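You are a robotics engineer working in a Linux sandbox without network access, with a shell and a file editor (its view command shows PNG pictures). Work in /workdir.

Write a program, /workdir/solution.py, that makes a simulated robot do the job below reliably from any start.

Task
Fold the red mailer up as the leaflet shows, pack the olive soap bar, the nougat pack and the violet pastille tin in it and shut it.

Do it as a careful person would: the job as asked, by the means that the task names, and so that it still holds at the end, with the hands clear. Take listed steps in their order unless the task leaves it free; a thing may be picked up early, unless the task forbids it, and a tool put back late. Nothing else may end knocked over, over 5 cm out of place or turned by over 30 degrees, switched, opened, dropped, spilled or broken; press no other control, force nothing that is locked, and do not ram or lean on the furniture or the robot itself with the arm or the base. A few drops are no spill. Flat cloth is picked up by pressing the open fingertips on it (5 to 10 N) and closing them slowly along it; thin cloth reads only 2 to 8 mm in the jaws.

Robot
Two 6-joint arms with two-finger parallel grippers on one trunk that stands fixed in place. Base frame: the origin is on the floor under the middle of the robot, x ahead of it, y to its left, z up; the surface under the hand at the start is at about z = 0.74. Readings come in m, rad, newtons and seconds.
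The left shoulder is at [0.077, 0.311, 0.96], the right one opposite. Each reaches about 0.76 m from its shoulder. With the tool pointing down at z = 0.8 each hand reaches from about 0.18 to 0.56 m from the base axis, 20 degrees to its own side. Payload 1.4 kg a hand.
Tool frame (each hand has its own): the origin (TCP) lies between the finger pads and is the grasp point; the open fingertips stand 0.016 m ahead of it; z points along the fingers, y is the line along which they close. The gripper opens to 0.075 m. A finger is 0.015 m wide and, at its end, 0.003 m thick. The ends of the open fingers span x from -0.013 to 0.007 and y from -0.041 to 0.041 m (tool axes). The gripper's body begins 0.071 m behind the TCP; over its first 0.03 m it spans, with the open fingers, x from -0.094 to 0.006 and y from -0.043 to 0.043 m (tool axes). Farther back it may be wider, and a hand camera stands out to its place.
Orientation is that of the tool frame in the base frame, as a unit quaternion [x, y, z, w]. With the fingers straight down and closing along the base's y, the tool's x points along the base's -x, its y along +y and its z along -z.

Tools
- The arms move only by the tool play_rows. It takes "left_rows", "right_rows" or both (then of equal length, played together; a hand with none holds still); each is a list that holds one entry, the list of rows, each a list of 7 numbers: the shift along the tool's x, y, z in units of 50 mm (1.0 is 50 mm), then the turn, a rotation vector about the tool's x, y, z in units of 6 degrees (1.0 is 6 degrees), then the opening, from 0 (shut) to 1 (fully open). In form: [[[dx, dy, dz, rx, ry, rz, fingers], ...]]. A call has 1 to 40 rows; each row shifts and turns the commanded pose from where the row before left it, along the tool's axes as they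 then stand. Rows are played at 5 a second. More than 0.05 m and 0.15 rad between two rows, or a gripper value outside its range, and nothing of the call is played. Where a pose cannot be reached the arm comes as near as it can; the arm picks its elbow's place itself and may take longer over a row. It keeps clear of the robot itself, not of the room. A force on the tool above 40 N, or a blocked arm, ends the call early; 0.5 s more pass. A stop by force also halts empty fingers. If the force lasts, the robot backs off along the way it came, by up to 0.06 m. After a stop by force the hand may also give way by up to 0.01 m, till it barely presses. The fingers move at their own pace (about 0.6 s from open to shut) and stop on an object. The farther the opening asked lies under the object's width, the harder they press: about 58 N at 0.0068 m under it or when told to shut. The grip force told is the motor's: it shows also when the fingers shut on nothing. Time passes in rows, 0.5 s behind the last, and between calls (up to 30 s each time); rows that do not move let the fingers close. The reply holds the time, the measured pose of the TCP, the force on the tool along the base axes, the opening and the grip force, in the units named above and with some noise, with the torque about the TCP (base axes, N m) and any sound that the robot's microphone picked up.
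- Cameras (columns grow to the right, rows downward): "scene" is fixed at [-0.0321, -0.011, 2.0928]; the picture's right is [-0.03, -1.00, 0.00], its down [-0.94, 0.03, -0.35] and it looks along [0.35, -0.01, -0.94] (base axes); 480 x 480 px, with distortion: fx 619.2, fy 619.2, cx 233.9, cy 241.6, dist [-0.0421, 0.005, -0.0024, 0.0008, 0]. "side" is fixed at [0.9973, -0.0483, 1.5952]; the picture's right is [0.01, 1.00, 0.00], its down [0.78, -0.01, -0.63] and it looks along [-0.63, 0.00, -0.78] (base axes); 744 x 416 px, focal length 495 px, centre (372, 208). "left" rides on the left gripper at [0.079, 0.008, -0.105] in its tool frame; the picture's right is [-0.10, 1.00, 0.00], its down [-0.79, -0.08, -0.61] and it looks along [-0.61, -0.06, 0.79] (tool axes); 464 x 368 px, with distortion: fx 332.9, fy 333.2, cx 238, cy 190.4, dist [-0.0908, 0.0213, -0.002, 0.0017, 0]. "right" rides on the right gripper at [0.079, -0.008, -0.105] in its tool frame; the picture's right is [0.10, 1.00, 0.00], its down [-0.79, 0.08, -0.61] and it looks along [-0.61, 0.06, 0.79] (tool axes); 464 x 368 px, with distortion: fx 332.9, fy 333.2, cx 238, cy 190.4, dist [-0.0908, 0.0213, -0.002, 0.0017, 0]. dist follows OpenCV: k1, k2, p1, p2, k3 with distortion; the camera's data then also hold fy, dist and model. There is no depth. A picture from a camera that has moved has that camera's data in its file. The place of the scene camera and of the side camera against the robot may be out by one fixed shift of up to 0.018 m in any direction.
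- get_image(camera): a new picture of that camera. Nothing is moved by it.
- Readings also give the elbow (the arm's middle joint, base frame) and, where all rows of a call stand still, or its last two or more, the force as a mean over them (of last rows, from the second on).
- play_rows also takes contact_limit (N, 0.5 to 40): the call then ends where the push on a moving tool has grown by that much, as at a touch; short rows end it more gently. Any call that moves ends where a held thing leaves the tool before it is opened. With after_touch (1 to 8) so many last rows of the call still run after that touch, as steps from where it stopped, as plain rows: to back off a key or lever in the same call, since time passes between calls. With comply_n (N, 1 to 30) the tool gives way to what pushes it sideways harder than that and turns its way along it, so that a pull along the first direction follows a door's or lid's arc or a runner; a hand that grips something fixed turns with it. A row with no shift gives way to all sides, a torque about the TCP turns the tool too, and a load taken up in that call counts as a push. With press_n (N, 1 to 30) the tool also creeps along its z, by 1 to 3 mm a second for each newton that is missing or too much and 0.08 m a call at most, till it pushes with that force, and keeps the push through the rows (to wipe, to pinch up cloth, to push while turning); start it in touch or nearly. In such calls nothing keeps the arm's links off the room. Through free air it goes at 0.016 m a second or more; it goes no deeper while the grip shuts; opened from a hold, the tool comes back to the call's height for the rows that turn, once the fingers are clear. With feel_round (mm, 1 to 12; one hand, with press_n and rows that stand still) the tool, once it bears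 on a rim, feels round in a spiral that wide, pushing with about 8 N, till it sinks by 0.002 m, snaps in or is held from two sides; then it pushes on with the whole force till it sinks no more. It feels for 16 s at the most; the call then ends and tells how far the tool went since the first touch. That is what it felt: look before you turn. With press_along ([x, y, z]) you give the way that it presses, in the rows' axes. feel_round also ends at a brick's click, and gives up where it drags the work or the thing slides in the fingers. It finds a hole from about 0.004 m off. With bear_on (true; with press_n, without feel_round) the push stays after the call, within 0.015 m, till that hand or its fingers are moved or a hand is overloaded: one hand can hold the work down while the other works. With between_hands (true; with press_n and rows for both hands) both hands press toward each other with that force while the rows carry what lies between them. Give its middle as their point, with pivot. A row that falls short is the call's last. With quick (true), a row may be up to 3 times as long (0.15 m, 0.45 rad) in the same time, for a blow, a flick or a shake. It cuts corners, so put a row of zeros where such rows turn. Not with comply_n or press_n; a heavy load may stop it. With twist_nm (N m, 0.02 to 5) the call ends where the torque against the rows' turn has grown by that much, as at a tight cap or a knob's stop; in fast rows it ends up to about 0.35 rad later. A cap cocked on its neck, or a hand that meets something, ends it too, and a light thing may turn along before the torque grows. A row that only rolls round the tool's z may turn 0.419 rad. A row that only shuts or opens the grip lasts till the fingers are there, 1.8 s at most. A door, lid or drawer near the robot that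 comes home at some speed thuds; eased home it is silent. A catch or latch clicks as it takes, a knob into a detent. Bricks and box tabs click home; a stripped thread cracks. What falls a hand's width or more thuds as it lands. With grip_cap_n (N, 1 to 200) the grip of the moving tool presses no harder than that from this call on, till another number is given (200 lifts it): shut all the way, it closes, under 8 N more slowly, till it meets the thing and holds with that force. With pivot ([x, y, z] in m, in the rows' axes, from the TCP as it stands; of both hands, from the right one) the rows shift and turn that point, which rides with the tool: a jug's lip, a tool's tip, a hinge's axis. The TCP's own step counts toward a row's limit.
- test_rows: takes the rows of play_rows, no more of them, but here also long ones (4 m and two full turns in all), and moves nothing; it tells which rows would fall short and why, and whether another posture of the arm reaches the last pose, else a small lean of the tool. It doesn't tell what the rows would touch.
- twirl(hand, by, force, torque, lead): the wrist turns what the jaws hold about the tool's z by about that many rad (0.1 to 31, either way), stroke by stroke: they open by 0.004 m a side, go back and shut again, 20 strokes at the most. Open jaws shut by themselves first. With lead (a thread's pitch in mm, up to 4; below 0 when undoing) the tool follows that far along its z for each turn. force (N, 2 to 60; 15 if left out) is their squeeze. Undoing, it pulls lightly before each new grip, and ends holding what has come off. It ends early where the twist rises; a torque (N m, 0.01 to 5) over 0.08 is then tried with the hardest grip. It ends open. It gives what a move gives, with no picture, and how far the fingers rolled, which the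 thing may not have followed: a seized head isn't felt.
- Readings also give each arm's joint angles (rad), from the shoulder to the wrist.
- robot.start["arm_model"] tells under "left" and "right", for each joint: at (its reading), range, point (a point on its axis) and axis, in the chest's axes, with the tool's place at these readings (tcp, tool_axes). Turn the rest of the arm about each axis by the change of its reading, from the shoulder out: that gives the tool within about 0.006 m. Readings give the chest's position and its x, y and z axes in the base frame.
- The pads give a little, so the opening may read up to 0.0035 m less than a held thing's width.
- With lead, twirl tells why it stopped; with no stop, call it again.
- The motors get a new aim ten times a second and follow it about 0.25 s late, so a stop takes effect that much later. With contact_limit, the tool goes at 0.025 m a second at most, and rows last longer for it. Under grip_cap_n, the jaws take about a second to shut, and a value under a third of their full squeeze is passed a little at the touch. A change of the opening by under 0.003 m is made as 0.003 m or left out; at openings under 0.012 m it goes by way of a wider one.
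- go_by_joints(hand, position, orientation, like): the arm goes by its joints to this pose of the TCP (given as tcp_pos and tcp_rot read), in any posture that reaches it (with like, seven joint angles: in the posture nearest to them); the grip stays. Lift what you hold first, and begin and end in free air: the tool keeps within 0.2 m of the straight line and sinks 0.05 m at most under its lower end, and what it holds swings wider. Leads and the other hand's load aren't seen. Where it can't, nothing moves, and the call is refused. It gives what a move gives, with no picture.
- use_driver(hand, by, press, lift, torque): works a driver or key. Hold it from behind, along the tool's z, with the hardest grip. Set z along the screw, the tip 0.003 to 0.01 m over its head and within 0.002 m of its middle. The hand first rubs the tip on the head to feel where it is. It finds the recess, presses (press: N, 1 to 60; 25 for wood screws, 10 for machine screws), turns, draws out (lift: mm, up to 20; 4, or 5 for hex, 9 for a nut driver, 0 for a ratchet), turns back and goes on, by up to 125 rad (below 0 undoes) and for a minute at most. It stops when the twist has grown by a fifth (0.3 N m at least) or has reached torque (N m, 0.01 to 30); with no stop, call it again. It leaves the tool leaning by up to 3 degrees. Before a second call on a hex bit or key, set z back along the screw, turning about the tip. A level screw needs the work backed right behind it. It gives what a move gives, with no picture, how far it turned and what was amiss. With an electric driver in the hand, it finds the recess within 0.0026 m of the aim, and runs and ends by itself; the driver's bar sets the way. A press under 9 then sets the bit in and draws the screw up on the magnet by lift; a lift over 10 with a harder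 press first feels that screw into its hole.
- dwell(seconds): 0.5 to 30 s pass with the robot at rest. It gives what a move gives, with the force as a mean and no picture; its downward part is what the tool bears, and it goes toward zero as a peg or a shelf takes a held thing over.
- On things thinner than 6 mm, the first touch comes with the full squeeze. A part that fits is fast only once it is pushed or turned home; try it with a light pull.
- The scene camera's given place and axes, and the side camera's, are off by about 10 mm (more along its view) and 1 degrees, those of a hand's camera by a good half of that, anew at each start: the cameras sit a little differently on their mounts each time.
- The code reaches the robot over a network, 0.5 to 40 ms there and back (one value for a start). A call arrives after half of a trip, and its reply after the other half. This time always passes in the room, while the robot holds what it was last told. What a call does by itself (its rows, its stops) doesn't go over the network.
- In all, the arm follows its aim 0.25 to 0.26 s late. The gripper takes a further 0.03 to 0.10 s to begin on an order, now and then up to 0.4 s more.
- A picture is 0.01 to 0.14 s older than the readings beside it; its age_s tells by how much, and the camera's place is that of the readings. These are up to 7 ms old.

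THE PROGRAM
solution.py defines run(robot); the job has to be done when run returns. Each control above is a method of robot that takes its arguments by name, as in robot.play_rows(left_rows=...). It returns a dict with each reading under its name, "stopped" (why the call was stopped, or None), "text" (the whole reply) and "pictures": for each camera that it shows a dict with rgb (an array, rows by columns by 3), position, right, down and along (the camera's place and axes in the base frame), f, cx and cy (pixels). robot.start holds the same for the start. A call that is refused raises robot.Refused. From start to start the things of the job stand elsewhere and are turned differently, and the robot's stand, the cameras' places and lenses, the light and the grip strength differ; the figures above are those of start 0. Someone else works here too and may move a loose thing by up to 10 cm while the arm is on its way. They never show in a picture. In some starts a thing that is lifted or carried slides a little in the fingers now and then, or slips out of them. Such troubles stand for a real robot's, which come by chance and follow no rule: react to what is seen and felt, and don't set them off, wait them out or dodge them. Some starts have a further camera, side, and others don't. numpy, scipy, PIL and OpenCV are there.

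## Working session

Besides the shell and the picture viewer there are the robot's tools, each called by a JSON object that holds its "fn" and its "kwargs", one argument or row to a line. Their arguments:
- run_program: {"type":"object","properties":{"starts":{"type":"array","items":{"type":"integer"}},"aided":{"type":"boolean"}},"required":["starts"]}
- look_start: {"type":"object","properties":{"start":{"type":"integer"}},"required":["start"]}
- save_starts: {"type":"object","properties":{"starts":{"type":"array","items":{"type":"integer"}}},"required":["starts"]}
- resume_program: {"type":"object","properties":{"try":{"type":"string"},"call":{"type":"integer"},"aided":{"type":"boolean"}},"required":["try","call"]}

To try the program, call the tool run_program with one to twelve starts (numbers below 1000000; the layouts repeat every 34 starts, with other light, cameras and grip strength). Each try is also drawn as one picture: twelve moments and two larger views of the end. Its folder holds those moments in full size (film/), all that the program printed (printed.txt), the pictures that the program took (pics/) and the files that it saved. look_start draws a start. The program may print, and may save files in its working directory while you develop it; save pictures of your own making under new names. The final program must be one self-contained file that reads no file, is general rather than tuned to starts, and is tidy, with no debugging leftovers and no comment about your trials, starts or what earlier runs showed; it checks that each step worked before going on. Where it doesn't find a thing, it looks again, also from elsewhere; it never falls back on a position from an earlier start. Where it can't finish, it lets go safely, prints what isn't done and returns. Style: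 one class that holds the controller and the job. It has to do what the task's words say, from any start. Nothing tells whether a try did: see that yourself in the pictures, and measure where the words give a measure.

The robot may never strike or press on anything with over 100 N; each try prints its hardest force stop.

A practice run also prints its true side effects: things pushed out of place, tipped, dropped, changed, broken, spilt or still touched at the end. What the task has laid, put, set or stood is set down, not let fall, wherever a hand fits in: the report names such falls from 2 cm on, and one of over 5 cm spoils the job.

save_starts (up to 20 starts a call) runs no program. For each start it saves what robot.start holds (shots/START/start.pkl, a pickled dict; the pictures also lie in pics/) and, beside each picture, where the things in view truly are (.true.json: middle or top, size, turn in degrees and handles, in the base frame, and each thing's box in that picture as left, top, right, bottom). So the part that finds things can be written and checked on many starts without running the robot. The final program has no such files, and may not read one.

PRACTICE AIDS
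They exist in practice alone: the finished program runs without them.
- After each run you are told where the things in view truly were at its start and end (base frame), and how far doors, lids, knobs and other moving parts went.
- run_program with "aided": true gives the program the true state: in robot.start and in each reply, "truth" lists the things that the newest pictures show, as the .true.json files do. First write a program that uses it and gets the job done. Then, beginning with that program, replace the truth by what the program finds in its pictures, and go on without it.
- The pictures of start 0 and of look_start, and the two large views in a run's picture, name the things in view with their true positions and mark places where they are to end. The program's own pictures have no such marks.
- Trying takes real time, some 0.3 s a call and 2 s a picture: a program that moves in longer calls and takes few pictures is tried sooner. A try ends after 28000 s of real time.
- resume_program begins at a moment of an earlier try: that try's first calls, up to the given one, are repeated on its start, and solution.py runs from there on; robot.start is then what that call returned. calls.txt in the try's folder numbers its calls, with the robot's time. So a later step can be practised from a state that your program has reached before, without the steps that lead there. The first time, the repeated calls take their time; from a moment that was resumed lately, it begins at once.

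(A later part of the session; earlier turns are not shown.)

```bash
cd /workdir && cat src/00_head.py && cat src/60_job.py
```

```text
"""Folds the red mailer as its leaflet shows, packs the three goods into it and shuts it.

Places on the mailer are given in its own frame: a runs from the middle of the floor toward the lid, b to the left,
z up from the table. Angles are in degrees unless they are joint angles.
"""
import collections
import contextlib
import functools
import itertools
import re

import cv2
import numpy as np
from scipy.ndimage import binary_fill_holes, distance_transform_edt, map_coordinates, median_filter, minimum_filter
from scipy.optimize import least_squares, minimize
from scipy.spatial import ConvexHull, KDTree
from scipy.spatial.transform import Rotation

TABLE = 0.74
CARD = 0.003
SIDE = {'left': 1.0, 'right': -1.0}
OTHER = {'left': 'right', 'right': 'left'}

# The arm: joint ranges (the elbow is never quite stretched), link masses (kg), the motors' stiffness (N m per rad), and
# how far each joint gives under load unseen by its motor (rad per N m).
JOINT_LOW = np.array([-2.583, -1.536, 0.55, -1.536, 0.035, -2.059])
JOINT_HIGH = np.array([3.019, 2.059, 3.054, 1.536, 3.107, 2.059])
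LINK_MASS = np.array([1.2, 1.0, 0.4, 0.8])
JOINT_STIFFNESS = np.array([55.0, 78.0, 54.0, 14.0, 11.5, 11.5])
JOINT_GIVE = np.radians([0.0, 0.06, 0.1, 0.35, 0.0, 0.0])
JOINT_SOFTNESS = 1 / JOINT_STIFFNESS + JOINT_GIVE
ON_ARM = np.insert(np.eye(5)[1:], 1, [(0, 0.6, 0.4, 0, 0), (0, 0.3, 0.7, 0, 0)], axis=0)
TOOL_DOWN = np.diag([-1.0, 1.0, -1.0])
TIP = np.array([0.001, 0.0, 0.016])
WRIST_TO_TIP = np.array([0.044, 0.0, 0.1663]) + TIP
JAW = 0.075
FREE = np.zeros(3)
UP = np.array([0.0, 0.0, 1.0])

# The goods: width and length, and their colours against the table's (log of red/green, green/blue and green).
GOODS = {
    'soap bar': (0.046, 0.07, [(-0.28, 0.14, 0.0)]),
    'nougat pack': (0.032, 0.095, [(-0.17, -0.22, 0.42), (0.12, 0.25, 0.15)]),
    'pastille tin': (0.05, 0.05, [(0.05, -0.62, -0.1), (0.1, -0.95, -0.5)]),
}
THICK = 0.017
# How each is packed: where (a, b) it comes down, how far it then slides toward the back, the heading of its length, the
# tool's pitch, the tilt that keeps the hand off the walls, and the grip (N). The tuck flap needs room along the front,
# the wings along the sides.
Packing = collections.namedtuple('Packing', 'a b slide heading pitch tilt grip')
PACKING = {
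    'soap bar': Packing(0.004, 0.048, 0.003, 0, 33, 18, 10),
    'nougat pack': Packing(0.028, -0.028, 0.004, 90, 18, 20, 6.5),
    'pastille tin': Packing(-0.018, -0.03, 0.008, 0, 22, 0, 10),
}
# How an ear or a wing is pushed round: the fingertips' a on it, then key by key its angle, their b and the tool's yaw.
TUCKS = {
    'back ear': (0.074, [(0, 0.13, 0), (33, 0.13, 0), (90, 0.127, 16), (153, 0.127, 38)]),
    'front ear': (-0.074, [(0, 0.13, 0), (33, 0.13, 0), (90, 0.127, 12), (151, 0.127, 19)]),
    'wing': (0.17, [(0, 0.117, 36), (25, 0.12, 36), (60, 0.13, 36), (156, 0.126, 38)]),
}
# The nooks in the blank's outline that hold a fingertip and are too wide to wedge it: a, b (mm), the heading in which
# each opens, and the panel that has to lie flat for it.
NOOKS = [(-112, 0, 180, 'front')] + [(a, s * b, s * out, panel) for s in (1, -1) for a, b, out, panel in (
    (-61.5, 145.5, 135, 'front'), (61.5, 145.5, 45, 'floor'), (223, 84.5, 55, 'lid'))]
# What each step asks of the place where it is done, in their order: the mailer's possible headings, how far it turns
# from there, how far left of the bare strip's middle it should be, whether the lid stands up, the hand at work, the
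# poses of the hand that holds, and the hardest poses of the one at work. A pose is a, b, z (mm), yaw, pitch and roll.
# A step on the right side is given as its mirror image on the left.
EARS = (range(-16, 17, 4), [0], 0, True, 'left', [(-54, 20, 39, 90, 25, 0), (-54, 20, 109, 90, 25, 0)],
        [(83, 170, 36, 0, 0, -62), (83, 134, 18, 0, 0, -62), (-92, 159, 34, 0, 0, -62)])
WALL = (range(-8, 25, 4), [0], 0, True, 'left', [(-54, -50, 109, 90, 40, 0), (-54, -50, 39, 90, 40, 0)],
        [(8, 235, 2, 18, -12, -12), (107, 162, 153, -10, 0, -62), (-22, 209, 80, 0, 33, -51), (0, 79, 28, 0, 33, 14)])
WING = (range(-12, 21, 4), [0], 0, True, 'left', [(-54, -50, 109, 90, 40, 0), (-54, -50, 39, 90, 40, 0)],
        [(70, 145, 135, 36, 0, -62), (26, 50, 122, 36, 0, -62), (-30, 160, 160, 36, 0, -62)])
STATIONS = {
    'blank': (range(-78, -53, 4), [-8, 8], 0.06, False, 'left', [(139, -26, 73, 90, 22, 40), (97, 0, 3, 90, 22, 40)],
              [(-135, 30, 2, 72, -12, -12), (-109, 15, 44, 72, -12, -12), (-72, 23, 6, 71, -8, -16),
               (-88, 22, 58, 91, 37, -41), (96, 19, 164, 90, 38, -30)]),
    'overbend': (range(-115, -94, 5), [0, 15, 30, 45], 0.06, False, 'left', [],
                 [(-22, 30, 22, 90, 38, 57), (-54, 30, 39, 90, 38, 0)]),
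    'back': (range(-40, -14, 5), [-45, -30, -15, 0, 15], 0.03, False, 'right',
             [(0, 196, 83, 0, 15, 0), (0, 196, 3, 0, 15, 0)],
             [(181, -160, 89, 10, 0, 62), (187, -85, 80, 10, 0, 62), (-14, -40, 45, 10, 0, 35)]),
    'left ears': EARS, 'right ears': EARS, 'right wall': WALL, 'left wall': WALL,
    'packing': (range(-12, 13, 4), [0], 0, True, 'left', [(32, -23, 20, 90, 18, -20), (11, -23, 108, 90, 18, -20)],
                [(0, 51, 25, 0, 33, 18), (0, 35, 108, 0, 33, 18), (-19, -30, 100, 0, 22, 0)]),
    'left wing': WING, 'right wing': WING,
    'lid': (range(-8, 17, 4), [0], 0.06, False, 'left', [],
            [(54, 56, 238, -90, 36, 0), (78, 25, 240, -90, 36, -8), (42, 15, 172, -90, 36, 78),
             (-10, 15, 161, -90, 36, 73)]),
}


def turn(axis, degrees):
    """Rotation matrix about an axis, given as 'x', 'y', 'z' or a unit vector."""
    axis = np.eye(3)['xyz'.index(axis)] if isinstance(axis, str) else np.asarray(axis, float)
    return cv2.Rodrigues(axis * np.radians(degrees))[0]


def about(axis, angles):
    """Rotation matrices about axis 0, 1 or 2, one for each of the angles (rad)."""
    i, j = (axis + 1) % 3, (axis + 2) % 3
    matrices = np.zeros((*np.shape(angles), 3, 3))
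    matrices[..., axis, axis] = 1
    matrices[..., i, i] = matrices[..., j, j] = np.cos(angles)
    matrices[..., j, i] = np.sin(angles)
    matrices[..., i, j] = -matrices[..., j, i]
    return matrices


def spin(vector):
    """Rotation matrix of a rotation vector."""
    return cv2.Rodrigues(np.asarray(vector, float))[0]


def spin_of(matrix):
    """Rotation vector of a rotation matrix."""
    return Rotation.from_matrix(matrix).as_rotvec()


def wrap(degrees, period=360.0):
    return (degrees + period / 2) % period - period / 2


def cutting_pattern():
    """Each panel's parent, the way (a, b) it points from its crease, the crease's place and its outline, in metres."""
    def whole(half):
        return half + [(a, -b) for a, b in reversed(half) if b]

    notch = [(-106.6, 0), (-108.3, 6), (-112.6, 9.6), (-117.2, 10.5)]
    panels = {
        'floor': (None, (-1, 0), -54, whole([(-54, 93.3), (54, 93.3)])),
        'front': ('floor', (-1, 0), 54, whole(notch + [(-117.2, 90), (-54, 90)])),
        'back': ('floor', (1, 0), 54, whole([(54, 90), (117, 90)])),
        'lid': ('back', (1, 0), 117, whole([(117, 82), (221.6, 82)])),
        'flap': ('lid', (1, 0), 221.6,
                 whole([(221.6, 77.7), (259, 77.7), (270, 74.2), (277.3, 65.6), (279.5, 56.4)])),
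    }
    ear = [(56.8, 90), (56.8, 136), (61, 140.1), (99.3, 140.1), (113.6, 114.8), (115.2, 90)]
    halves = {
        'front ear': ('front', 90, [(-a, b) for a, b in ear]),
        'back ear': ('back', 90, ear),
        'outer': ('floor', 93.3, [(-55.8, 93.3), (-55.8, 157.5), (55.8, 157.5), (55.8, 93.3)]),
        'top': ('{} outer', 156.3, [(-51.8, 156.3), (-51.6, 163), (51.6, 163), (51.8, 156.3)]),
        'inner': ('{} top', 163, [(-51.6, 163), (-48.5, 223.8), (48.5, 223.8), (51.6, 163)]),
        'wing': ('lid', 82, [(118.3, 82), (119.7, 90), (124.8, 101), (134, 113.2), (148, 125.8), (164.2, 136.3),
                             (197, 136.3), (216, 82)]),
    }
    for (side, sign), (name, (parent, crease, outline)) in itertools.product(SIDE.items(), halves.items()):
        panels[f'{side} {name}'] = (parent.format(side), (0, sign), crease, [(a, sign * b) for a, b in outline])
    return {name: (parent, np.array([*way, 0.0]), crease / 1000, np.array([(a, b, 0.0) for a, b in outline]) / 1000)
            for name, (parent, way, crease, outline) in panels.items()}


PANELS = cutting_pattern()
# One of the goods in the jaws: the hand, its pose when it took hold, and the outline of the underside in tool axes.
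Load = collections.namedtuple('Load', 'name hand tip axes underside')
# A step of the job: what it is, how it is done, the creases that it may bend, and the stations that it needs clear.
Step = collections.namedtuple('Step', 'what action creases stations', defaults=((), ()))


class Hindered(Exception):
    """One attempt at a step went wrong."""


class MailerJob:
    def __init__(self, robot):
        self.robot = robot
        self.reading = robot.start
        self.offset = {hand: np.zeros(6) for hand in SIDE}
        self.base = {hand: (np.zeros(3), np.eye(3)) for hand in SIDE}
        self.sent = {hand: self.read_pose(hand) for hand in SIDE}
        self.trim = dict.fromkeys(SIDE, np.zeros(6))
        self.goal = {hand: (*self.pose(hand), self.width(hand) / JAW, FREE) for hand in SIDE}
        self.stations, self.last_drags = {}, 0
        self.seating = None
        self.load = None
        self.latched = dict.fromkeys(SIDE, False)
        self.wings_in, self.shut = set(), False
        self.mount = {}
        for name, picture in robot.start['pictures'].items():
            place, axes = self.stated_pose(picture)
            tip, tool = self.read_pose(name) if name in SIDE else (np.zeros(3), np.eye(3))
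            self.mount[name] = (tool.T @ (place - tip), tool.T @ axes)
        self.fixed = [name for name in self.mount if name not in SIDE]
        self.box = np.zeros(3)
        self.fold = dict.fromkeys(PANELS, 0.0)
        self.rim = self.rim_points()
        self.wood = dict.fromkeys(self.mount, np.array([0.26, 0.41, 4.87]))
        self.near, self.left, self.right, self.far = 0.0, 0.7, -0.7, np.array([(-1.0, 1.2), (1.0, 1.2)])
        self.goods, self.packed, self.carried, self.decoys = {}, {}, set(), collections.defaultdict(list)
        self.chance = np.random.default_rng(0)

    # ------------------------------------------------------------------ the job

    def place_blank(self):
        """Drags the flat blank as far along the way to its station as one grip lasts."""
        way = np.array(self.way_of_blank())
        lasts, grip = self.nook_grip(way)
        if lasts < 3:
            raise Hindered('the blank is out of reach')
        self.drag(way[:lasts], grip)
        self.last_drags += lasts == len(way)
        self.park(*SIDE)
        self.track()

    def blank_is_placed(self):
        """Whether the blank is near enough to its station; more slack is given where drag after drag ends beside it."""
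        miss, slack = self.stations['blank'] - self.box, np.interp(self.last_drags, [1, 4], [1, 1.7])
        return np.linalg.norm(miss[:2]) < 0.018 * slack and abs(wrap(miss[2])) < 8 * slack

    def next_step(self):
        """The first step that is not done, as far as is seen."""
        fold = self.fold
        if not self.stations:
            return Step('finding the blank', self.calibrate)
        for name in GOODS:
            if name not in self.goods and name not in self.carried:
                return Step(f'finding the {name}', lambda: self.find(name))
        if fold['front'] < 60:
            stations = ('blank', 'overbend', 'back')
            if not self.blank_is_placed():
                return Step('turning the blank', self.place_blank, (), stations)
            return Step('raising the front wall', self.raise_front, ('floor', 'front', 'back'), stations)
        if fold['back'] < 55:
            return Step('raising the back wall', self.raise_back, ('front', 'back', 'lid'), ('back',))
        for side in SIDE:
            ears = (f'{side} front ear', f'{side} back ear')
            if fold[f'{side} outer'] < 25 and min(map(fold.get, ears)) < 60:
                return Step(f'folding the {side} ears', lambda: self.fold_ears(side), ('front', 'back', *ears),
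                            (f'{side} ears',))
        for side in ('right', 'left'):
            if not self.latched[side]:
                creases = ('front', 'back', f'{side} outer', f'{side} top', f'{side} inner')
                return Step(f'locking the {side} wall', lambda: self.roll_side(side), creases, (f'{side} wall',))
        for name in GOODS:
            if name not in self.packed:
                return Step(f'packing the {name}', lambda: self.pack(name), ('lid',))
        if fold['lid'] < 35:
            for side in SIDE:
                if side not in self.wings_in or fold[f'{side} wing'] < 65:
                    return Step(f'folding the {side} wing', lambda: self.fold_wing(side), ('lid', f'{side} wing'))
            if fold['flap'] < 58:
                return Step('folding the tuck flap', lambda: self.fold_flap('left'), ('lid', 'flap'))
        if not self.shut:
            return Step('shutting the lid', lambda: self.shut_lid('left'), ('lid', 'flap', 'left wing', 'right wing'))
        return None

    def make_room(self, stations):
        """The step that gets one of the goods out of the way of the work at these stations, if any is in it."""
        order = list(STATIONS)
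        later = order[order.index(stations[0]):order.index('packing')]
        for name, pose in self.goods.items():
            if self.clear_of_work(self.outline(name, pose), stations).min() < 0.002:
                return Step(f'moving the {name} aside', lambda: self.move_aside(name, stations, later))
        return None

    def withdraw(self):
        """Puts back any of the goods that is in the jaws, lets go of everything and takes both hands out of the way."""
        self.goal = {hand: (*self.pose(hand), self.goal[hand][2], FREE) for hand in SIDE}
        self.trim, self.seating = dict.fromkeys(SIDE, np.zeros(6)), None
        if self.load and self.width(self.load.hand) > 0.008:
            with contextlib.suppress(Hindered, self.robot.Refused):
                self.set_down(*self.load[:4], -0.085 * UP)
        load, self.load = self.load, None
        for hand in SIDE:
            tip, axes, _, _ = self.goal[hand]
            back = tip - 0.05 * axes[:, 2]
            release = [(None, None, min(self.width(hand) / JAW + 0.3, 1.0)), (None,), (None,)]
            ways = [release, [(back,), (back + 0.06 * UP,)]] if self.surroundings()(tip) < 0.07 else []
            if load and load.hand == hand and self.width(hand) > 0.008:
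                ways = [[(np.r_[tip[:2], TABLE + 0.012],)], release, [(np.r_[tip[:2], TABLE + 0.11],)]]
            for way in ways:
                with contextlib.suppress(Hindered, self.robot.Refused):
                    self.move(hand, *way, grip_cap_n=200 if way is ways[-1] else 10)
        for hand in SIDE:
            with contextlib.suppress(Hindered, self.robot.Refused):
                self.park(hand)

    def recover(self, creases):
        """After a mishap: gets clear, and looks at the mailer anew; the goods will be looked for again."""
        self.withdraw()
        if self.stations:
            self.fold['floor'], self.goods = 0.0, {}
            with contextlib.suppress(Hindered):
                self.track(*creases)

    def do(self):
        """Takes step after step, each till it is seen to be done, and gives up on one that fails time and again."""
        attempts = collections.Counter()
        while step := self.next_step():
            step = step.stations and self.make_room(step.stations) or step
            attempts[step.what] += 1
            if attempts[step.what] > 10:
                self.withdraw()
                print(f'Not done: {step.what}, and all that comes after it.')
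                return
            try:
                step.action()
            except (Hindered, self.robot.Refused) as trouble:
                print(f'While {step.what}: {trouble}')
                self.recover(step.creases)
        self.withdraw()
        astray = [panel for panel in ('flap', 'left wing', 'right wing') if self.fold[panel] < 60]
        if astray:
            print(f"Not done: tucking in the lid's {' and '.join(astray)}.")
        else:
            print('The mailer is folded, packed and shut.')


def run(robot):
    MailerJob(robot).do()
```

```bash
cd /workdir && export OMP_NUM_THREADS=1 && dev/dg 102 | cut -c1-170 | head -120
```

```text
== 102_start3403
#155 15 l(223, -84) ax[0 0 -1] r(-61, 145) ax[-.2 -.1 -1] 114->159; l(-2 4 z1) r(-1 -2 z1) off(18 4 5); l(-1 2 z2) r(-2 -2 z1) off(-4 -3 -2); l(-4 0 z2) r(-3 2 z0) off(-4
#178 16 l(61, -145) ax[-.2 -.1 -1] r(-112, 0) ax[.1 .2 -1] 159->243; l(-1 5 z2) r(4 9 z-0) off(-3 4 -2); l(1 5 z2) r(3 9 z-1) off(-3 3 -5); l(2 6 z3) r(2 10 z-1) off(2 1 
#218 17 l(-112, 0) ax[0 0 -1] r(61, 145) ax[-0 .2 -1] -118->-66; l(0 1 z0) r(-8 -2 z1) off(10 -5 -2); l(2 -1 z0) r(-8 -1 z1) off(9 -3 0); l(3 1 z1) r(-9 -1 z0) off(11 -3 
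== 102_start3409
#58 6 l(-61, 145) ax[.3 -.3 -.9] r(223, -84) ax[0 0 -1] -114->-66; l(-6 4 z-2) r(2 -6 z0) off(7 -7 2); l(-8 4 z-2) r(1 -5 z1) off(7 -5 1); l(-7 3 z-2) r(2 -10 z-0) off(8 
== 102_start3418
#57 6 l(-61, 145) ax[0 0 -1] r(61, -145) ax[0 0 -1] -5->-54; l(0 -2 z0) r(-9 -3 z-0) off(7 -1 -2); l(1 0 z-0) r(-8 -1 z0) off(4 -2 0); l(-2 -0 z-0) r(-7 -1 z0) off(1 -1 1
#89 7 l(-61, 145) ax[-.1 -.2 -1] r(223, -84) ax[0 0 -1] -53->-70; l(-3 1 z0) r(-1 -10 z-0) off(-3 -11 3); l(-4 1 z-0) r(-1 -9 z-0) off(-10 -9 5); l(-5 3 z-0) r(-1 -7 z0) 
== 102_start3432
#36 5 l(-112, 0) ax[-0 -.2 -1] r(61, 145) ax[-0 .2 -1] -117->-66; l(-1 -3 z-1) r(-9 -0 z-1) off(3 -4 1); l(1 -2 z-1) r(-10 1 z-1) off(5 -2 -2); l(-1 -1 z1) r(-9 2 z-2) of
== 102_start6801
#70 7 l(-61, 145) ax[-.1 .2 -1] r(61, -145) ax[.1 .2 -1] 28->-66; l(-3 3 z1) r(-8 -1 z2) off(14 4 0); l(-3 3 z1) r(-8 -3 z1) off(10 3 1); l(-3 2 z1) r(-7 -2 z1) off(7 2 1
== 102_start6803
#98 11 l(223, -84) ax[0 0 -1] r(-61, 145) ax[-.2 -.1 -1] 114->159; l(-5 9 z0) r(-2 -0 z1) off(8 -6 -2); l(-5 7 z1) r(-1 -0 z1) off(-14 -6 -5); l(-3 6 z2) r(-2 1 z0) off(2
#121 12 l(61, -145) ax[-.2 -.1 -1] r(-112, 0) ax[.1 .2 -1] 158->249; l(-3 4 z1) r(-2 3 z-1) off(-3 10 -3); l(-0 6 z1) r(-3 4 z0) off(1 6 -4); l(2 6 z1) r(-5 4 z0) off(7 4
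#161 13 l(-112, 0) ax[0 0 -1] r(61, 145) ax[-0 .2 -1] -113->-66; l(1 1 z-1) r(-7 -1 z0) off(8 -7 -1); l(1 -2 z0) r(-6 -3 z-0) off(9 -3 0); l(2 -1 z1) r(-8 -2 z-1) off(9 -
== 102_start6811
#74 7 l(-61, -145) ax[.2 -.3 -.9] r(223, 84) ax[0 -.2 -1] 163->267; l(-4 8 z-2) r(4 8 z1) off(2 -3 -3); l(-5 3 z-1) r(2 5 z1) off(2 -1 -2); l(-7 2 z-1) r(-0 3 z1) off(4 -
#117 8 l(-61, 145) ax[.1 -.4 -.9] r(223, -84) ax[.1 -.2 -1] -94->-66; l(-7 4 z-2) r(0 -5 z1) off(11 -0 1); l(-7 5 z-1) r(0 -6 z1) off(10 -2 0); l(-7 3 z0) r(1 -8 z1) off(
== 102_start6812
#80 10 l(61, 145) ax[-.2 .1 -1] r(-61, -145) ax[.2 .1 -1] 88->-21; l(1 -1 z2) r(0 -6 z-2) off(-0 -5 3); l(3 -3 z2) r(-3 -7 z-1) off(8 -5 4); l(2 -4 z2) r(-4 -8 z-1) off(5
#119 11 l(-61, 145) ax[0 0 -1] r(61, -145) ax[0 0 -1] -19->-66; l(0 -2 z1) r(-8 1 z0) off(-3 -2 3); l(0 -2 z1) r(-9 -0 z1) off(-9 -8 4); l(-2 2 z0) r(-8 -1 z1) off(13 -5 
== 102_start6813
#56 6 l(-61, -145) ax[.1 -.2 -1] r(223, 84) ax[0 0 -1] 155->271 U| ~ UNREACH left [.6131 .1468 .752] -.05807 [.3275 1.339 481 1.108 134 -1.788] U| ~ UNREACH left [.6131 .
#75 10 l(-61, -145) ax[.1 -.2 -1] r(223, 84) ax[.2 -.1 -1] 158->266; l(-4 8 z1) r(5 11 z2) off(2 -0 -7); l(-9 5 z1) r(4 11 z1) off(7 5 -4); l(-8 6 z1) r(5 11 z1) off(9 6 
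#121 11 l(-61, 145) ax[.1 -.2 -1] r(61, -145) ax[0 0 -1] -96->-66 U| drag l(1 11 z-0) r(6 3 z1) off(2 1 -5); l(0 11 z0) r(0 -1 z1) off(5 3 -7); l(-0 10 z1) r(0 1 z1) off(
== 102_start6814
#130 12 l(61, -145) ax[-.2 -.1 -1] r(-61, 145) ax[.1 .4 -.9] 167->246; l(2 5 z2) r(-7 0 z1) off(10 4 -0);! l(4 3 z2) r(-21 12 z3) off(16 -5 -3) 
#151 13 l(-61, -145) ax[.1 -.4 -.9] r(223, 84) ax[-.1 -.2 -1] -175->-93; l(-5 3 z1) r(-1 -1 z1) off(12 -0 2); l(-4 2 z1) r(-0 -1 z1) off(2 1 -2); l(-4 3 z3) r(-1 3 z1) of
#183 14 l(-112, 0) ax[0 0 -1] r(61, -145) ax[0 0 -1] -94->-66; l(2 10 z2) r(3 0 z1) off(1 -7 -5); l(2 11 z2) r(4 3 z1) off(11 -10 -10); l(2 10 z2) r(4 1 z1) off(13 -6 -8)
== 102_start6818
#53 6 l(-61, 145) ax[0 0 -1] r(61, -145) ax[0 0 -1] -5->-54; l(-0 -1 z1) r(-7 -1 z-0) off(9 -0 -3); l(-1 -2 z1) r(-8 -3 z0) off(4 -2 0); l(-2 0 z0) r(-6 -0 z1) off(3 -1 -
#86 7 l(-61, 145) ax[-.1 -.2 -1] r(223, -84) ax[0 0 -1] -55->-70; l(-3 2 z1) r(-2 -6 z0) off(1 -5 0); l(-3 2 z-0) r(-1 -9 z1) off(-4 -5 3); l(-3 2 z0) r(-2 -7 z0) off(-6 
== 102_start6833
#104 11 l(61, 145) ax[0 0 -1] r(-61, -145) ax[.2 .4 -.9] 100->-18; l(5 -5 z0) r(1 -7 z-3) off(1 4 3); l(4 -3 z1) r(-0 -5 z-2) off(1 1 3); l(3 -2 z1) r(-2 -4 z-1) off(-0 0
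#151 12 l(-61, 145) ax[-.2 .1 -1] r(61, -145) ax[0 0 -1] -13->-66; l(0 3 z1) r(-7 2 z1) off(-11 -0 4); l(-10 -5 z3) r(-7 0 z1) off(15 1 -4); l(-14 -5 z2) r(-7 -2 z2) off(
```

```bash
cd /workdir && cat src/40_fold.py && cat src/50_steps.py | head -330
```

```text
    # ------------------------------------------------------------------ strokes

    def crease(self, panel, angle):
        """A panel's rotation and shift, as frames gives them, were it folded to this angle."""
        return self.frames(fold={**self.fold, panel: angle})[panel]

    @staticmethod
    def between(keys, steps):
        """Values from key to key, no step in any column larger than the one given for it."""
        keys = np.array(keys, float)
        values = [keys[0]] if len(keys) == 1 else []
        for key, following in zip(keys, keys[1:]):
            count = int(np.ceil((np.abs(following - key) / steps).max() - 1e-6))
            values += list(np.linspace(key, following, max(count, 1) + 1)[1:])
        return values

    def stroke(self, panel, edge, yaw, *keys, lift=0.0):
        """Poses in which the pad of the outer finger takes a panel round by a point (a, b) of its edge.

        The tool's yaw is about the one given. Each key gives: the panel's angle, how far the fingertip's leading
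        corner reaches past the edge, the push toward the crease, the jaws' opening, and the tool's skew against
        the edge, its pitch, and its roll toward the crease."""
        inward = -PANELS[panel][1]
        sense = inward @ turn('z', yaw)[:, 1]
        path = []
        for angle, bite, push, opening, skew, pitch, roll in self.between(keys, [4, 0.005, 3, 0.15, 7.5, 7.5, 7.5]):
            frame, origin = self.crease(panel, angle)
            axes = self.aim(yaw + sense * skew, pitch, sense * roll)
            corner = origin + frame @ [*edge, 0] + bite * self.aim(yaw, 0, sense * roll)[:, 2]
            across = axes[:, 1] * np.sign(axes[:, 1] @ frame @ (inward + UP))
            path.append((corner + 0.01 * axes[:, 0] + opening * JAW / 2 * across, axes, opening,
                         frame @ (push * inward + lift * UP)))
        return path

    def touch(self, panel, fold, spot, axes, opening=0.0, finger=0):
        """The pose in which the fingers touch a panel from outside at a spot (a, b), with the creases as in fold.

        With open jaws, finger is the side (tool y) of the one that touches."""
        fold = {**self.fold, **fold}
        family = [panel]
        for name, (parent, *_) in PANELS.items():
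            if parent in family and abs(fold[name]) < 15:
                family.append(name)
        outlines = [PANELS[name][3][:, :2].astype('f') for name in family]
        frame, origin = self.frames(fold=fold)[panel]
        points = self.finger_points(0.0)
        points = points[points[:, 1] * finger >= 0] @ axes.T @ frame + [*spot, 0]
        depth = next((point[2] for point in points[np.argsort(-points[:, 2])] if any(
            cv2.pointPolygonTest(outline, point[:2].tolist(), True) > -0.001 for outline in outlines)), 0.0)
        return origin + frame @ [*spot, -depth - CARD / 2] - finger * opening * JAW / 2 * axes[:, 1], axes, opening

    def shove(self, panel, *keys):
        """Poses in which the shut fingers push a panel round from outside.

        Each key gives: the panel's angle, the spot (a, b) of the pattern that the tips are at, and the tool's yaw,
        pitch and roll."""
        return [self.touch(panel, {panel: angle}, (a, b), self.aim(*lean))
                for angle, a, b, *lean in self.between(keys, [4, 0.012, 0.012, 7, 7, 7])]

    def roll_over(self, side, *keys):
        """Poses in which the inner finger takes a standing side wall's inner half over and down into the box.

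        Each key gives: that half's angle from upright, the finger's distance from its crease, the jaws' opening,
        the tool's roll toward the box and the finger's push."""
        s = SIDE[side]
        path = []
        for angle, reach, opening, roll, push in self.between(keys, [6, 0.006, 0.12, 6, 2]):
            fold = {f'{side} outer': 91, f'{side} top': min(angle, 90), f'{side} inner': max(angle - 90, 0)}
            spot, axes = (0.0, s * (0.163 + reach)), self.aim(0, 33, -s * roll)
            pose = self.touch(f'{side} inner', fold, spot, axes, opening, -s)
            path.append((*pose, push * self.frames(fold={**self.fold, **fold})[f'{side} inner'][0][:, 2]))
        return path

    def come_to(self, hand, pose, approach, within):
        """Brings a hand to a pose close to the mailer while nothing holds that, and sees that it is still there."""
        self.travel(hand, pose, approach)
        self.settle(hand, within)
        box, fold = self.box, dict(self.fold)
        self.track()
        if np.linalg.norm(self.box[:2] - box[:2]) > 0.01 or abs(wrap(self.box[2] - box[2])) > 5:
            raise Hindered('the mailer is no longer where it was')
        self.box, self.fold = box, fold

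    def pin(self, hand, panel, a, b, axes, opening=0.0, force=16.0):
        """Presses a panel flat with the fingertips."""
        frame, origin = self.frames()[panel]
        self.come_to(hand, (origin + frame @ [a, b, 0.014], axes, opening), -0.025 * UP, 0.003)
        self.move(hand, (self.at(a, b, CARD),), (None, None, None, -force * UP), step=0.006)

    def get_under(self, hand, panel, edge, yaw, push=5.5):
        """Gets a finger under the edge of a flat panel while the other hand pins the blank.

        The fingertip rocks on the table: one corner lifts the edge by friction, then the other turns in under it.
        Gives the last key of that stroke."""
        holder = OTHER[hand]
        way, crease = PANELS[panel][1:3]
        inward = turn('z', self.box[2]) @ -way
        per_mm = np.degrees(0.001 / (way[:2] @ edge - crease))
        keys = [(0, 0.0015, push, 0.55, 18, -12, 12), (8 * per_mm, 0, push, 0.55, 18, 14, 12),
                (8 * per_mm, 0, push, 0.55, -10, 20, 25), (20 * per_mm, 0, 3, 0.5, -4, 36, 36)]
        tip, axes, opening, _ = self.stroke(panel, edge, yaw, keys[0])[0]
        self.travel(hand, (tip + 0.008 * (UP - inward), axes, opening), -0.03 * UP)
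        self.settle(hand)
        self.move(hand, (tip - 0.008 * inward, None, None, -5 * UP), (tip, None, None, 2 * inward - 5 * UP), step=0.004)
        pressing = self.goal[holder][3][2] * UP
        self.play({hand: self.line(hand, [(None, None, None, push * inward - 4 * UP)]),
                   holder: self.line(holder, [(None, None, None, pressing - push / 3 * inward)])})
        if (tip - self.pose(hand)[0]) @ inward > 0.004:
            self.move(hand, (None, None, None, (push + 2) * inward - 3 * UP))
        path = self.stroke(panel, edge, yaw, *keys)
        downs = np.interp(np.arange(len(path)), [-1, 3, 7, len(path) - 1], [4, 2, 1, 0])
        self.play({hand: [(*pose[:3], pose[3] - down * UP) for pose, down in zip(path, downs)]})
        return keys[-1]

    def carry(self, hand, panel, *keys):
        """Poses in which a hand that pinches a panel moves the mailer.

        Each key gives: the mailer's pose, the floor's tilt, the panel's angle and the push down on the table."""
        frame, origin = self.frames()[panel]
        tip, axes, opening, force = self.goal[hand]
        tip, axes = frame.T @ (tip - origin), frame.T @ axes
        start = (*self.box, self.fold['floor'], self.fold[panel], -force[2])
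        path = []
        for *box, tilt, angle, press in self.between([start, *keys], [0.012, 0.012, 4, 4, 4, 2]):
            self.box, self.fold['floor'], self.fold[panel] = np.array(box), tilt, angle
            frame, origin = self.frames()[panel]
            path.append((origin + frame @ tip, frame @ axes, opening, -press * UP))
        return path

    def pinch_pose(self, box, side, b, pitch):
        """The pose of jaws round the front wall, with their camera to one side and b off the middle toward it."""
        frame, origin = self.frames(box)['front']
        return origin + frame @ [-0.092, side * b, 0], frame @ turn('y', -90) @ self.lean(-90 * side, pitch)

    def pinch(self, hand, *grip):
        """Pinches the raised front wall from its free edge."""
        tip, axes = self.pinch_pose(self.box, *grip)
        out = -self.frames()['front'][0][:, 0]
        self.come_to(hand, (tip + 0.04 * out, axes, 0.4), -0.02 * out, 0.002)
        self.move(hand, (tip,), (None, None, 0.0), (None,))
        if not 0.001 < self.width(hand) < 0.008:
            raise Hindered('the front wall is not in the jaws')

    def grip_lasts(self, hand, grip, boxes, space):
        """Through how many of these poses a hand can take the mailer in one grip; the fraction tells how easily."""
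        tip, axes = self.pinch_pose(np.zeros(3), *grip)
        card = KDTree(self.card_points(np.zeros(3)))
        ease = np.minimum.accumulate(np.min(
            [self.ease_at(hand, boxes, tip + up * UP, axes, space, card)[0] for up in (0, 0.06)], axis=0))
        return (ease > 0.03).sum() + min(ease[ease > 0.03].min(initial=1), 0.5)

    def slide(self, to):
        """Brings the mailer to a pose by its front wall, in as many grips as the arms' reach demands."""
        for _ in range(4):
            if np.linalg.norm(to[:2] - self.box[:2]) < 0.012 and abs(to[2] - self.box[2]) < 5:
                return
            boxes, space = np.linspace(self.box, to, 13), self.free_space(self.clutter())
            lasts, hand, grip = max((self.grip_lasts(hand, grip, boxes, space), hand, grip) for hand in SIDE
                                    for grip in itertools.product((1, -1), (0.045, 0), (10, 25, 40)))
            if lasts < 3:
                break
            self.pinch(hand, *grip)
            self.play({hand: self.carry(hand, 'front', (*boxes[int(lasts) - 1], 0, self.fold['front'], 1))})
            self.let_go(hand)
            self.park(hand)
            self.track()
            if lasts > len(boxes):
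                return
        raise Hindered('the mailer is out of reach')

    def hold(self, hand, to, b=0.05, pitch=40.0, force=13.0, front=90.0):
        """Takes the mailer by its front wall, b toward the hand's side, slides it to a pose and presses it down."""
        grip = (SIDE[hand], b, pitch)
        if self.grip_lasts(hand, grip, self.box[None], self.free_space(self.clutter())) < 1:
            self.slide(to)
        self.pinch(hand, *grip)
        self.play({hand: self.carry(hand, 'front', (*to, 0, front, 1), (*to, 0, front, force))})
        self.track()

    def let_go(self, hand, opening=0.4):
        self.move(hand, (None, None, None, FREE), (None, None, opening), (None,), (self.goal[hand][0] + 0.07 * UP,))

    def depth_in_blank(self, points, panels=PANELS):
        """How far inside these panels of the flat blank points (a, b) lie; below zero: how far outside."""
        cell, half = 0.002, 200
        shape = np.zeros((2 * half + 1,) * 2, 'u1')
        for name in panels:
            cv2.fillPoly(shape, [np.round(PANELS[name][3][:, :2] / cell + half).astype('i')], 1)
        shape = cv2.morphologyEx(shape, cv2.MORPH_CLOSE, np.ones((3, 3), 'u1'))
        depth = distance_transform_edt(shape) - distance_transform_edt(1 - shape)
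        return self.sample(depth, np.clip(points / cell + half, 0, 2 * half)) * cell

    def digs_in(self, hand, joints, tips):
        """By how many N each N of friction makes the soft arm press harder as its fingertip slides along the table."""
        ways, levers = np.gradient(tips, axis=0), self.levers(hand, joints)
        rises = np.einsum('...j,...jk->...k', levers[..., 2] * JOINT_SOFTNESS, levers)
        return (rises * ways).sum(axis=-1) / (np.linalg.norm(ways, axis=-1) + 1e-6) / rises[..., 2]

    def stances(self, hand, nook, boxes, space):
        """The best ways for a fingertip to stand in a nook while the blank goes through these poses.

        Gives for each the tool's axes, how sure it is (a finger that leans may ride up on the card, one that digs in
        sticks fast), and pose by pose the motors' angles and how easily it is taken."""
        tips = boxes * [1, 1, 0] + about(2, np.radians(boxes[:, 2])) @ [nook[0] / 1000, nook[1] / 1000, TABLE]
        leans = np.array(list(itertools.product(SIDE[hand] * np.arange(-120, 61, 20), (0, -12, 12, -24, 24, -34, 34))))
        axes = np.array([self.lean(yaw, 0, roll) for yaw, roll in leans])[:, None]
        joints = self.motor_joints(hand, tips, axes)[0]
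        room = np.minimum(self.room_on_table(tips).min(axis=0), space(tips + 0.016 * UP) - 0.008)
        ease = np.minimum(self.ease(hand, tips, axes, space), 10 * room)
        ease[:, 0] = np.minimum(ease[:, 0], self.ease(hand, tips[0] + 0.04 * UP, axes[:, 0], space))
        ease = np.minimum.accumulate(np.minimum(ease, 0.3), axis=1)
        digs = (self.digs_in(hand, joints, tips) * (ease > 0.06)).max(axis=1)
        sure = (1 - np.abs(leans[:, 1] / 38) ** 3) * np.interp(digs, [0.5, 0.8, 1.1, 2], [1, 0.8, 0.3, 0.1])
        best = np.argsort(-sure * ((ease > 0.06).sum(axis=1) + 10 * np.maximum(ease, 0).mean(axis=1)))[:12]
        return axes[best, 0], sure[best], joints[best], ease[best]

    def nook_grip(self, boxes):
        """Through how many of these poses two fingertips can take the blank between them, and their nooks and axes."""
        card, frames = self.card_points(), self.frames()
        space = self.free_space(self.clutter(), card[card[:, 2] > TABLE + 0.02])
        nooks = [nook for nook in NOOKS if frames[nook[3]][0][2, 2] > 0.99]
        stances = {(hand, nook): self.stances(hand, nook, boxes, space) for hand in SIDE for nook in nooks}
        best = (0, 0, None)
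        for left, right in itertools.permutations(nooks, 2):
            way = np.degrees(np.arctan2(left[1] - right[1], left[0] - right[0]))
            slant = max(abs(wrap(way - left[2])), abs(wrap(way + 180 - right[2])))
            if slant > 46:
                continue
            axes, sure, joints, ease = zip(stances['left', left], stances['right', right])
            apart = self.apart({'left': joints[0][:, None], 'right': joints[1]})
            ease = np.minimum.accumulate(np.minimum(np.minimum(ease[0][:, None], ease[1]), 5 * apart), axis=-1)
            lasts = (ease > 0.06).sum(axis=-1)
            least = np.where(ease > 0.06, ease, 0.3).min(axis=-1)
            gains = (lasts > 2) * (lasts + 10 * least + 3 * (lasts == len(boxes)))
            scores = gains * np.outer(*sure) * (1 - max(slant - 30, 0) / 35)
            i, j = np.unravel_index(scores.argmax(), scores.shape)
            best = max(best, (scores[i, j], lasts[i, j], {'left': (left, axes[0][i]), 'right': (right, axes[1][j])}),
                       key=lambda choice: choice[0])
        return best[1:]

    def in_nook(self, nook, axes, out=0.0):
        """The place of a fingertip that stands in a nook of the blank, or so far out of it."""
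        a, b, heading, _ = nook
        return self.at(a / 1000, b / 1000, 0) + out * turn('z', self.box[2] + heading)[:, 0] + 0.0025 * axes[:, 0]

    def astray(self, grip):
        """Looks whether the blank has left the way it is dragged along, or a fingertip has lost its nook."""
        box = self.box
        self.track()
        slips = [(self.in_nook(*grip[hand]) - self.pose(hand)[0])[:2] for hand in SIDE]
< truncated lines 252-359 >
...g round from outside and well into the box, and keeps it there a while."""
        s, panel = SIDE[side], f'{side} {part}'
        a, keys = TUCKS[part]
        keys = [(angle, a, s * b, s * yaw, 0, -62 * s) for angle, b, yaw in keys]
        path = self.shove(panel, *keys)
        across, home = (self.crease(panel, angle)[0][:, 2] for angle in (10, keys[-1][0]))
        lead = [(path[0][0] - gap * across, *path[0][1:]) for gap in (0.022, 0.017, 0.012, 0.008, 0.004)]
        self.travel(side, lead[0], 0.04 * path[0][1][:, 2])
        self.settle(side, 0.003)
        if part == 'wing':
            self.play({side: lead})
            self.follow(side, path + path[-1:] * 7, 7)
            self.wait(12)
            self.play({side: self.shove(panel, keys[-1], (80, *keys[-1][1:]))})
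        else:
            self.play({side: lead + path + [(*path[-1], home)]})
            self.catch_up(side, home, 5)
            self.wait(12)
        self.fold[panel] = 88 if part == 'wing' else 85
        self.shift(side, -0.09 * self.goal[side][1][:, 2])

    def fold_ears(self, side):
        self.hold(OTHER[side], self.stations[f'{side} ears'], -0.02, 25, 8)
        for part in ('back ear', 'front ear'):
            if self.fold[f'{side} {part}'] < 65:
                self.fold_in(side, part)
        self.let_go(OTHER[side])
        self.park(OTHER[side])
        self.fold['back'] = min(self.fold['back'], 76)
        self.inspect([side], (0, 0.1, 0.03), (-90, -70, -50, -30), 0, 'back', f'{side} back ear', f'{side} front ear')

    def lift_side(self, side):
        """Gets under a flat side panel and lifts it upright once, so that it stays raised."""
        panel, top, edge = f'{side} outer', f'{side} top', (0.008, SIDE[side] * 0.2238)
        if self.fold[top] + self.fold[f'{side} inner'] < 15:
            under = self.get_under(side, panel, edge, 0)
            upright = (92, 0.018, 0, 0.45, 0, 33, 15)
            self.play({side: self.stroke(panel, edge, 0, under, (25, 0.006, 2, 0.45, 0, 35, 40),
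                                         (50, 0.016, 0, 0.45, 0, 34, 38), upright, lift=1.5)})
            self.wait(4)
            self.play({side: self.stroke(panel, edge, 0, upright, (50, 0.016, 0, 0.45, 0, 33, 40),
                                         (50, -0.02, 0, 0.45, 0, 33, 40))})
            self.fold[panel] = 49
            self.track(panel)
            if self.fold[panel] > 25:
                return
            self.fold.update({panel: 0, top: 2 * self.fold[panel]})
            self.track(top)
            if self.fold[top] < 15:
                raise Hindered(f'the {side} side panel slid off the finger')
        self.pull_side(side)

    def pull_side(self, side):
        """Where only the inner half of a side panel has come up: pinches that and pulls the outer half up by it."""
        s, outer, top, inner = SIDE[side], f'{side} outer', f'{side} top', f'{side} inner'

        def pose(angle, bend, out, opening):
            frame, origin = self.frames(fold={**self.fold, outer: angle, top: bend - self.fold[inner]})[inner]
            return origin + frame @ [0.008, s * (0.208 + out), 0], self.aim(0, 28, s * (angle + bend - 90)), opening

        angle, bend = self.fold[outer], self.fold[top] + self.fold[inner]
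        self.travel(side, pose(angle, max(bend, 30), 0.03, 0.45), -0.02 * UP)
        self.settle(side, 0.002)
        self.move(side, pose(angle, max(bend, 30), 0, 0.45), (None, None, 0.0), (None,))
        if not 0.001 < self.width(side) < 0.008:
            raise Hindered(f'the {side} side panel is not in the jaws')
        keys = self.between([(angle, max(bend, 30)), (35, 25), (86, 15)], [4, 4])
        self.play({side: [pose(*key, 0, 0.0) for key in keys]})
        self.wait(4)
        keys = [(86, 15, 0, 0), (48, 20, 0, 0), (48, 20, 0, 0.45), (48, 20, 0.04, 0.45)]
        self.play({side: [pose(*key) for key in self.between(keys, [4, 4, 0.01, 0.15])]})
        self.fold.update({outer: 48, top: 20 - self.fold[inner]})
        self.track(outer, top)
        if self.fold[outer] < 25:
            raise Hindered(f'the {side} side panel does not stay up')

    def nudge_back(self, side):
        """Sets the back wall quite upright, so that its ear doesn't stand in the way of the side wall's top."""
        s = SIDE[side]
        for _ in range(2):
            start = min(self.fold['back'], 74) - 10 + min(self.fold['lid'], 0) / 2
            keys = [(angle, 0.185, 0.11 * s, -10 * s, 0, -62 * s) for angle in (start, 98, 74)]
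            path = self.shove('back', *keys[:2])
            self.travel(side, path[0], 0.04 * path[0][1][:, 2])
            self.play({side: path})
            self.catch_up(side, self.crease('back', 98)[0][:, 2], 3)
            self.wait(3)
            self.play({side: self.shove('back', *keys[1:])})
            self.fold['back'] = 83
            self.shift(side, -0.06 * path[0][1][:, 2])
            self.track('back')
            if self.fold['back'] > 78:
                break

    def clasp(self, side, lean, depth, gap=None):
        """The pose of shut jaws round a rolled side wall, leaning into the box, with the tips so far below its top."""
        s, tilt = SIDE[side], np.radians(lean)
        axes = self.aim(0, 33, s * lean)
        gap = gap or 0.0097 * np.cos(tilt) + depth * np.sin(tilt)
        outer_tip = self.at(0.01, s * (0.0948 + depth * np.sin(tilt)), 0.0645 - depth)
        return outer_tip - gap / 2 * s * axes[:, 1], axes, 0.0, FREE

    def stand_side(self, side):
        """Poses in which a hand stands a raised side panel upright and rolls its inner half over the ears."""
        s, panel, start = SIDE[side], f'{side} outer', self.fold[f'{side} outer'] - 14
        keys = [(0, 0.034, 0, 20, 2), (30, 0.034, 0.5, 20, 3.5), (60, 0.034, 0.76, 18, 3), (90, 0.036, 0.7, 10, 3),
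                (120, 0.042, 0.68, -4, 3), (150, 0.05, 0.58, -14, 2)]
        if self.fold[f'{side} top'] + self.fold[f'{side} inner'] < 45:
            return self.shove(panel, (start, 0, 0.2 * s, 0, 33, -52 * s), (60, 0, 0.197 * s, 0, 33, -42 * s),
                              (90, 0, 0.197 * s, 0, 33, -20 * s)) + self.roll_over(side, *keys)
        path = []
        for angle, roll, push in self.between([(np.clip(start, 25, 70), 54, 0), (75, 45, 1.5), (94, 25, 2)], [4, 4, 1]):
            frame, origin = self.crease(panel, angle)
            axes = self.aim(0, 33, -s * roll)
            path.append((origin + frame @ [0, s * 0.145, -CARD / 2] - s * 0.68 * JAW / 2 * axes[:, 1], axes, 0.68,
                         push * frame[:, 2]))
        return path + self.roll_over(side, (80, 0.035, 0.7, 16, 3), *keys[-3:])

    def roll_side(self, side):
        """Rolls a side panel up and over the ears, and works its tabs into the floor's slots."""
        panels, holder = [f'{side} {part}' for part in ('outer', 'top', 'inner')], OTHER[side]
        first = not self.latched[holder]
        front = 83 if first else 90
        self.hold(holder, self.stations[f'{side} wall'], front=front)
        if self.fold[panels[0]] < 20:
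            self.lift_side(side)
        if first:
            self.fold['front'] = front
            self.play({holder: self.carry(holder, 'front', (*self.box, 0, 90, 13))})
            self.nudge_back(side)
        path = self.stand_side(side)
        self.travel(side, path[0], 0.04 * path[0][1][:, 2])
        self.play({side: path})
        self.fold.update(dict.fromkeys(panels, 90))
        self.move(side, (*self.clasp(side, 14, 0.034, 0.04)[:2], 0.58), step=0.008)
        self.seat_tabs(side)
        self.let_go(holder)
        self.park(holder)
        self.track(*panels, hand=side)
        if self.fold[panels[0]] > 80 and self.fold[panels[1]] + self.fold[panels[2]] > 160:
            self.press_top(side)
        self.seating = None
        self.park(side)
        self.track(*panels)

    def seat_tabs(self, side):
        """Squeezes the rolled wall, so that its tabs come over their slots, and rocks the jaws till they click in."""
        self.seating = side
        self.play({side: [self.clasp(side, 14, 0.036, 0.03)] * 3}, grip_cap_n=45)
        self.move(side, self.clasp(side, 14, 0.038))
        for press in (7, 7, 9, 11, 13):
            self.move(side, (None, None, None, FREE), (None, None, (self.width(side) + 0.005) / JAW), (None,))
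            self.move(side, (*self.clasp(side, 2, 0.036)[:2], 0.013 / JAW, FREE), step=0.003)
            self.grip(side, 0.0)
            self.move(side, (*self.clasp(side, 14, 0.036)[:3], -press * UP), step=0.003)
            if self.latched[side]:
                break
        self.move(side, (None, None, None, FREE), (None, None, (self.width(side) + 0.005) / JAW), (None,))
        self.move(side, (None, None, 0.6), (None,), grip_cap_n=200)
        self.let_go(side, 0.8)
        if not self.latched[side]:
            self.move(side, (self.goal[side][0] + 0.06 * UP, None, 1.0))

    def press_top(self, side):
        """Presses the top of a rolled wall home, lightly at first to feel that the fingertips stand on it."""
        b = SIDE[side] * 0.0892
        self.move(side, (self.at(0, b, 0.076), self.aim(0, 33), 0.0))
        self.settle(side)
        self.move(side, (self.at(0, b, 0.069),), (None, None, None, -5 * UP), (None,), step=0.005)
        if self.pose(side)[0][2] > TABLE + 0.06:
            self.move(side, (None, None, None, -16 * UP), (None,))
        self.shift(side, 0.05 * UP)

    # ------------------------------------------------------------------ the lid

    def fold_wing(self, side):
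        self.hold(OTHER[side], self.stations[f'{side} wing'])
        self.fold_in(side, 'wing')
        self.wings_in.add(side)
        self.let_go(OTHER[side])
        self.park(OTHER[side])
        self.inspect([side], (0.04, 0.09, 0.11), (0, -15, -30, 15), 45, f'{side} wing', 'lid')

    def on_flap(self, hand, *keys):
        """Poses in which the pad of the upper finger bears on the tuck flap from outside.

        Each key gives: the flap's angle, how far the lid gives way, the tool's angle from upright, the tips'
        distance from the crease, the gap of the jaws, and the pushes down and toward the back."""
        s, back, path = SIDE[hand], turn('z', self.box[2])[:, 0], []
        for flap, lid, lean, reach, gap, down, push in self.between(keys, [5, 5, 5, 0.008, 0.008, 2, 2]):
            frame, origin = self.frames(fold={**self.fold, 'flap': flap, 'lid': self.fold['lid'] + lid})['flap']
            axes = self.aim(-90 * s, 36, s * lean)
            clear = (0.058 - reach) * np.sin(np.radians(max(lean - flap - lid, 0)))
            path.append((origin + frame @ [0.2216 + reach, 0.015 * s, -0.002] + s * (clear - gap / 2) * axes[:, 1],
                         axes, gap / JAW, push * back - down * UP))
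        return path

    def fold_flap(self, hand):
        """Pinches the tuck flap and breaks its crease, then presses its end down till it is bent well over."""
        self.slide(self.stations['lid'])
        start = self.fold['flap']
        if start < 30:
            path = []
            for flap, back, down in self.between([(start, 0, 0), (start, 0, 7), (start + 20, 2.5, 7), (50, 1.5, 6),
                                                  (78, 0.5, 4), (42, 0, 0)], [5, 1, 3.5]):
                frame, origin = self.crease('flap', flap)
                path.append((origin + frame @ [0.2336, 0.015 * SIDE[hand], 0],
                             frame @ turn('y', 90) @ self.lean(-90 * SIDE[hand], 36), 0.0,
                             back * turn('z', self.box[2])[:, 0] - down * UP))
            self.come_to(hand, (path[0][0] - 0.06 * path[0][1][:, 2], path[0][1], 0.6), FREE, 0.008)
            self.move(hand, path[0][:2])
            self.settle(hand, 0.002)
            self.grip(hand, 0.0)
            if self.width(hand) < 0.001:
                raise Hindered('the tuck flap is not in the jaws')
            self.play({hand: path[:-8]})
            self.wait(3)
            self.play({hand: path[-8:] + self.on_flap(hand, *[(36, 0, 42, 0.012, 0.014, 0, 0)] * 3,
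                                                      (36, 0, 42, 0.052, 0.014, 0, 0))})
            start = 42
        else:
            pose = self.on_flap(hand, (start - 8, 0, min(start, 70), 0.052, 0.025, 0, 0))[0]
            self.travel(hand, pose, 0.03 * pose[1][:, 2])
            self.settle(hand, 0.002)
        keys = [(start - 6, 0, min(start, 70), 0.052, 0.014, 0, 0),
                (start - 2, 1, min(start + 20, 76), 0.052, 0.02, 1.5, 0.5),
                (max(start, 66), 3, 76, 0.053, 0.02, 4, 0.5), (90, 5, 72, 0.052, 0.02, 4, 0.5),
                (110, 3, 68, 0.048, 0.02, 3.5, 1), (123, 2, 67, 0.047, 0.02, 3, 1.3)]
        self.play({hand: self.on_flap(hand, *keys)})
        self.wait(8)
        self.play({hand: self.on_flap(hand, keys[-1], (95, 1, 66, 0.046, 0.02, 0, 0), (60, 0, 64, 0.048, 0.02, 0, 0),
                                      (60, 0, 64, 0.085, 0.02, 0, 0))})
        self.fold['flap'] = 73
        self.inspect([hand], (0.04, 0.05, 0.15), (-75, -60, -90, -45), 65, 'flap', 'lid')

    def astride(self, hand, *keys):
        """Poses in which the jaws stand astride the corner between lid and tuck flap.

        Each key gives: the angles of lid and flap, the front finger's distance from the flap's crease, and the pushes
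        toward the lid's crease and round it."""
        s, path = SIDE[hand], []
        for lid, flap, reach, down, push in self.between(keys, [4, 5, 0.005, 2, 2]):
            lean = np.interp(lid, [10, 20, 40, 56, 70], [2, 5, 15, 27, 35])
            frames = self.frames(fold={**self.fold, 'lid': lid, 'flap': flap})
            axes, (frame, origin) = self.aim(-90 * s, 36, s * lean), frames['lid']
            front = frames['flap'][1] + frames['flap'][0] @ [0.2216 + reach, 0.012 * s, -0.002]
            gap = ((front - origin) @ frame[:, 2] + 0.002) / -(s * axes[:, 1] @ frame[:, 2])
            gap = min(gap + 0.0006 * max(115 - flap, 0), 0.056)
            path.append((front + gap / 2 * s * axes[:, 1], axes, gap / JAW, frame @ [-down, 0, push]))
        return path

    def lower_lid(self, hand):
        """Keeps the tuck flap bent between the jaws while they lower the lid, till it is inside the front wall."""
        if self.fold['lid'] < 35:
            self.slide(self.stations['lid'])
        elif np.linalg.norm(self.box[:2] - self.stations['lid'][:2]) > 0.05:
            raise Hindered('the half-shut mailer is out of reach')
        flap, lid = self.fold['flap'], self.fold['lid']
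        bending = [(5, max(95, flap), 0.046, 2, 0), (3, 112, 0.042, 2.5, 0), (2, 121, 0.036, 2.5, 0),
                   (10, 121, 0.036, 2.5, 1.5)]
        keys = [(lid + 2, flap, 0.046, 0, 0), *[(min(lid + ahead, 52), *key) for ahead, *key in bending],
                (56, 121, 0.035, 2.5, 2), (70, 120, 0.032, 2, 2.5)]
        tip, axes, opening, _ = self.astride(hand, keys[0])[0]
```

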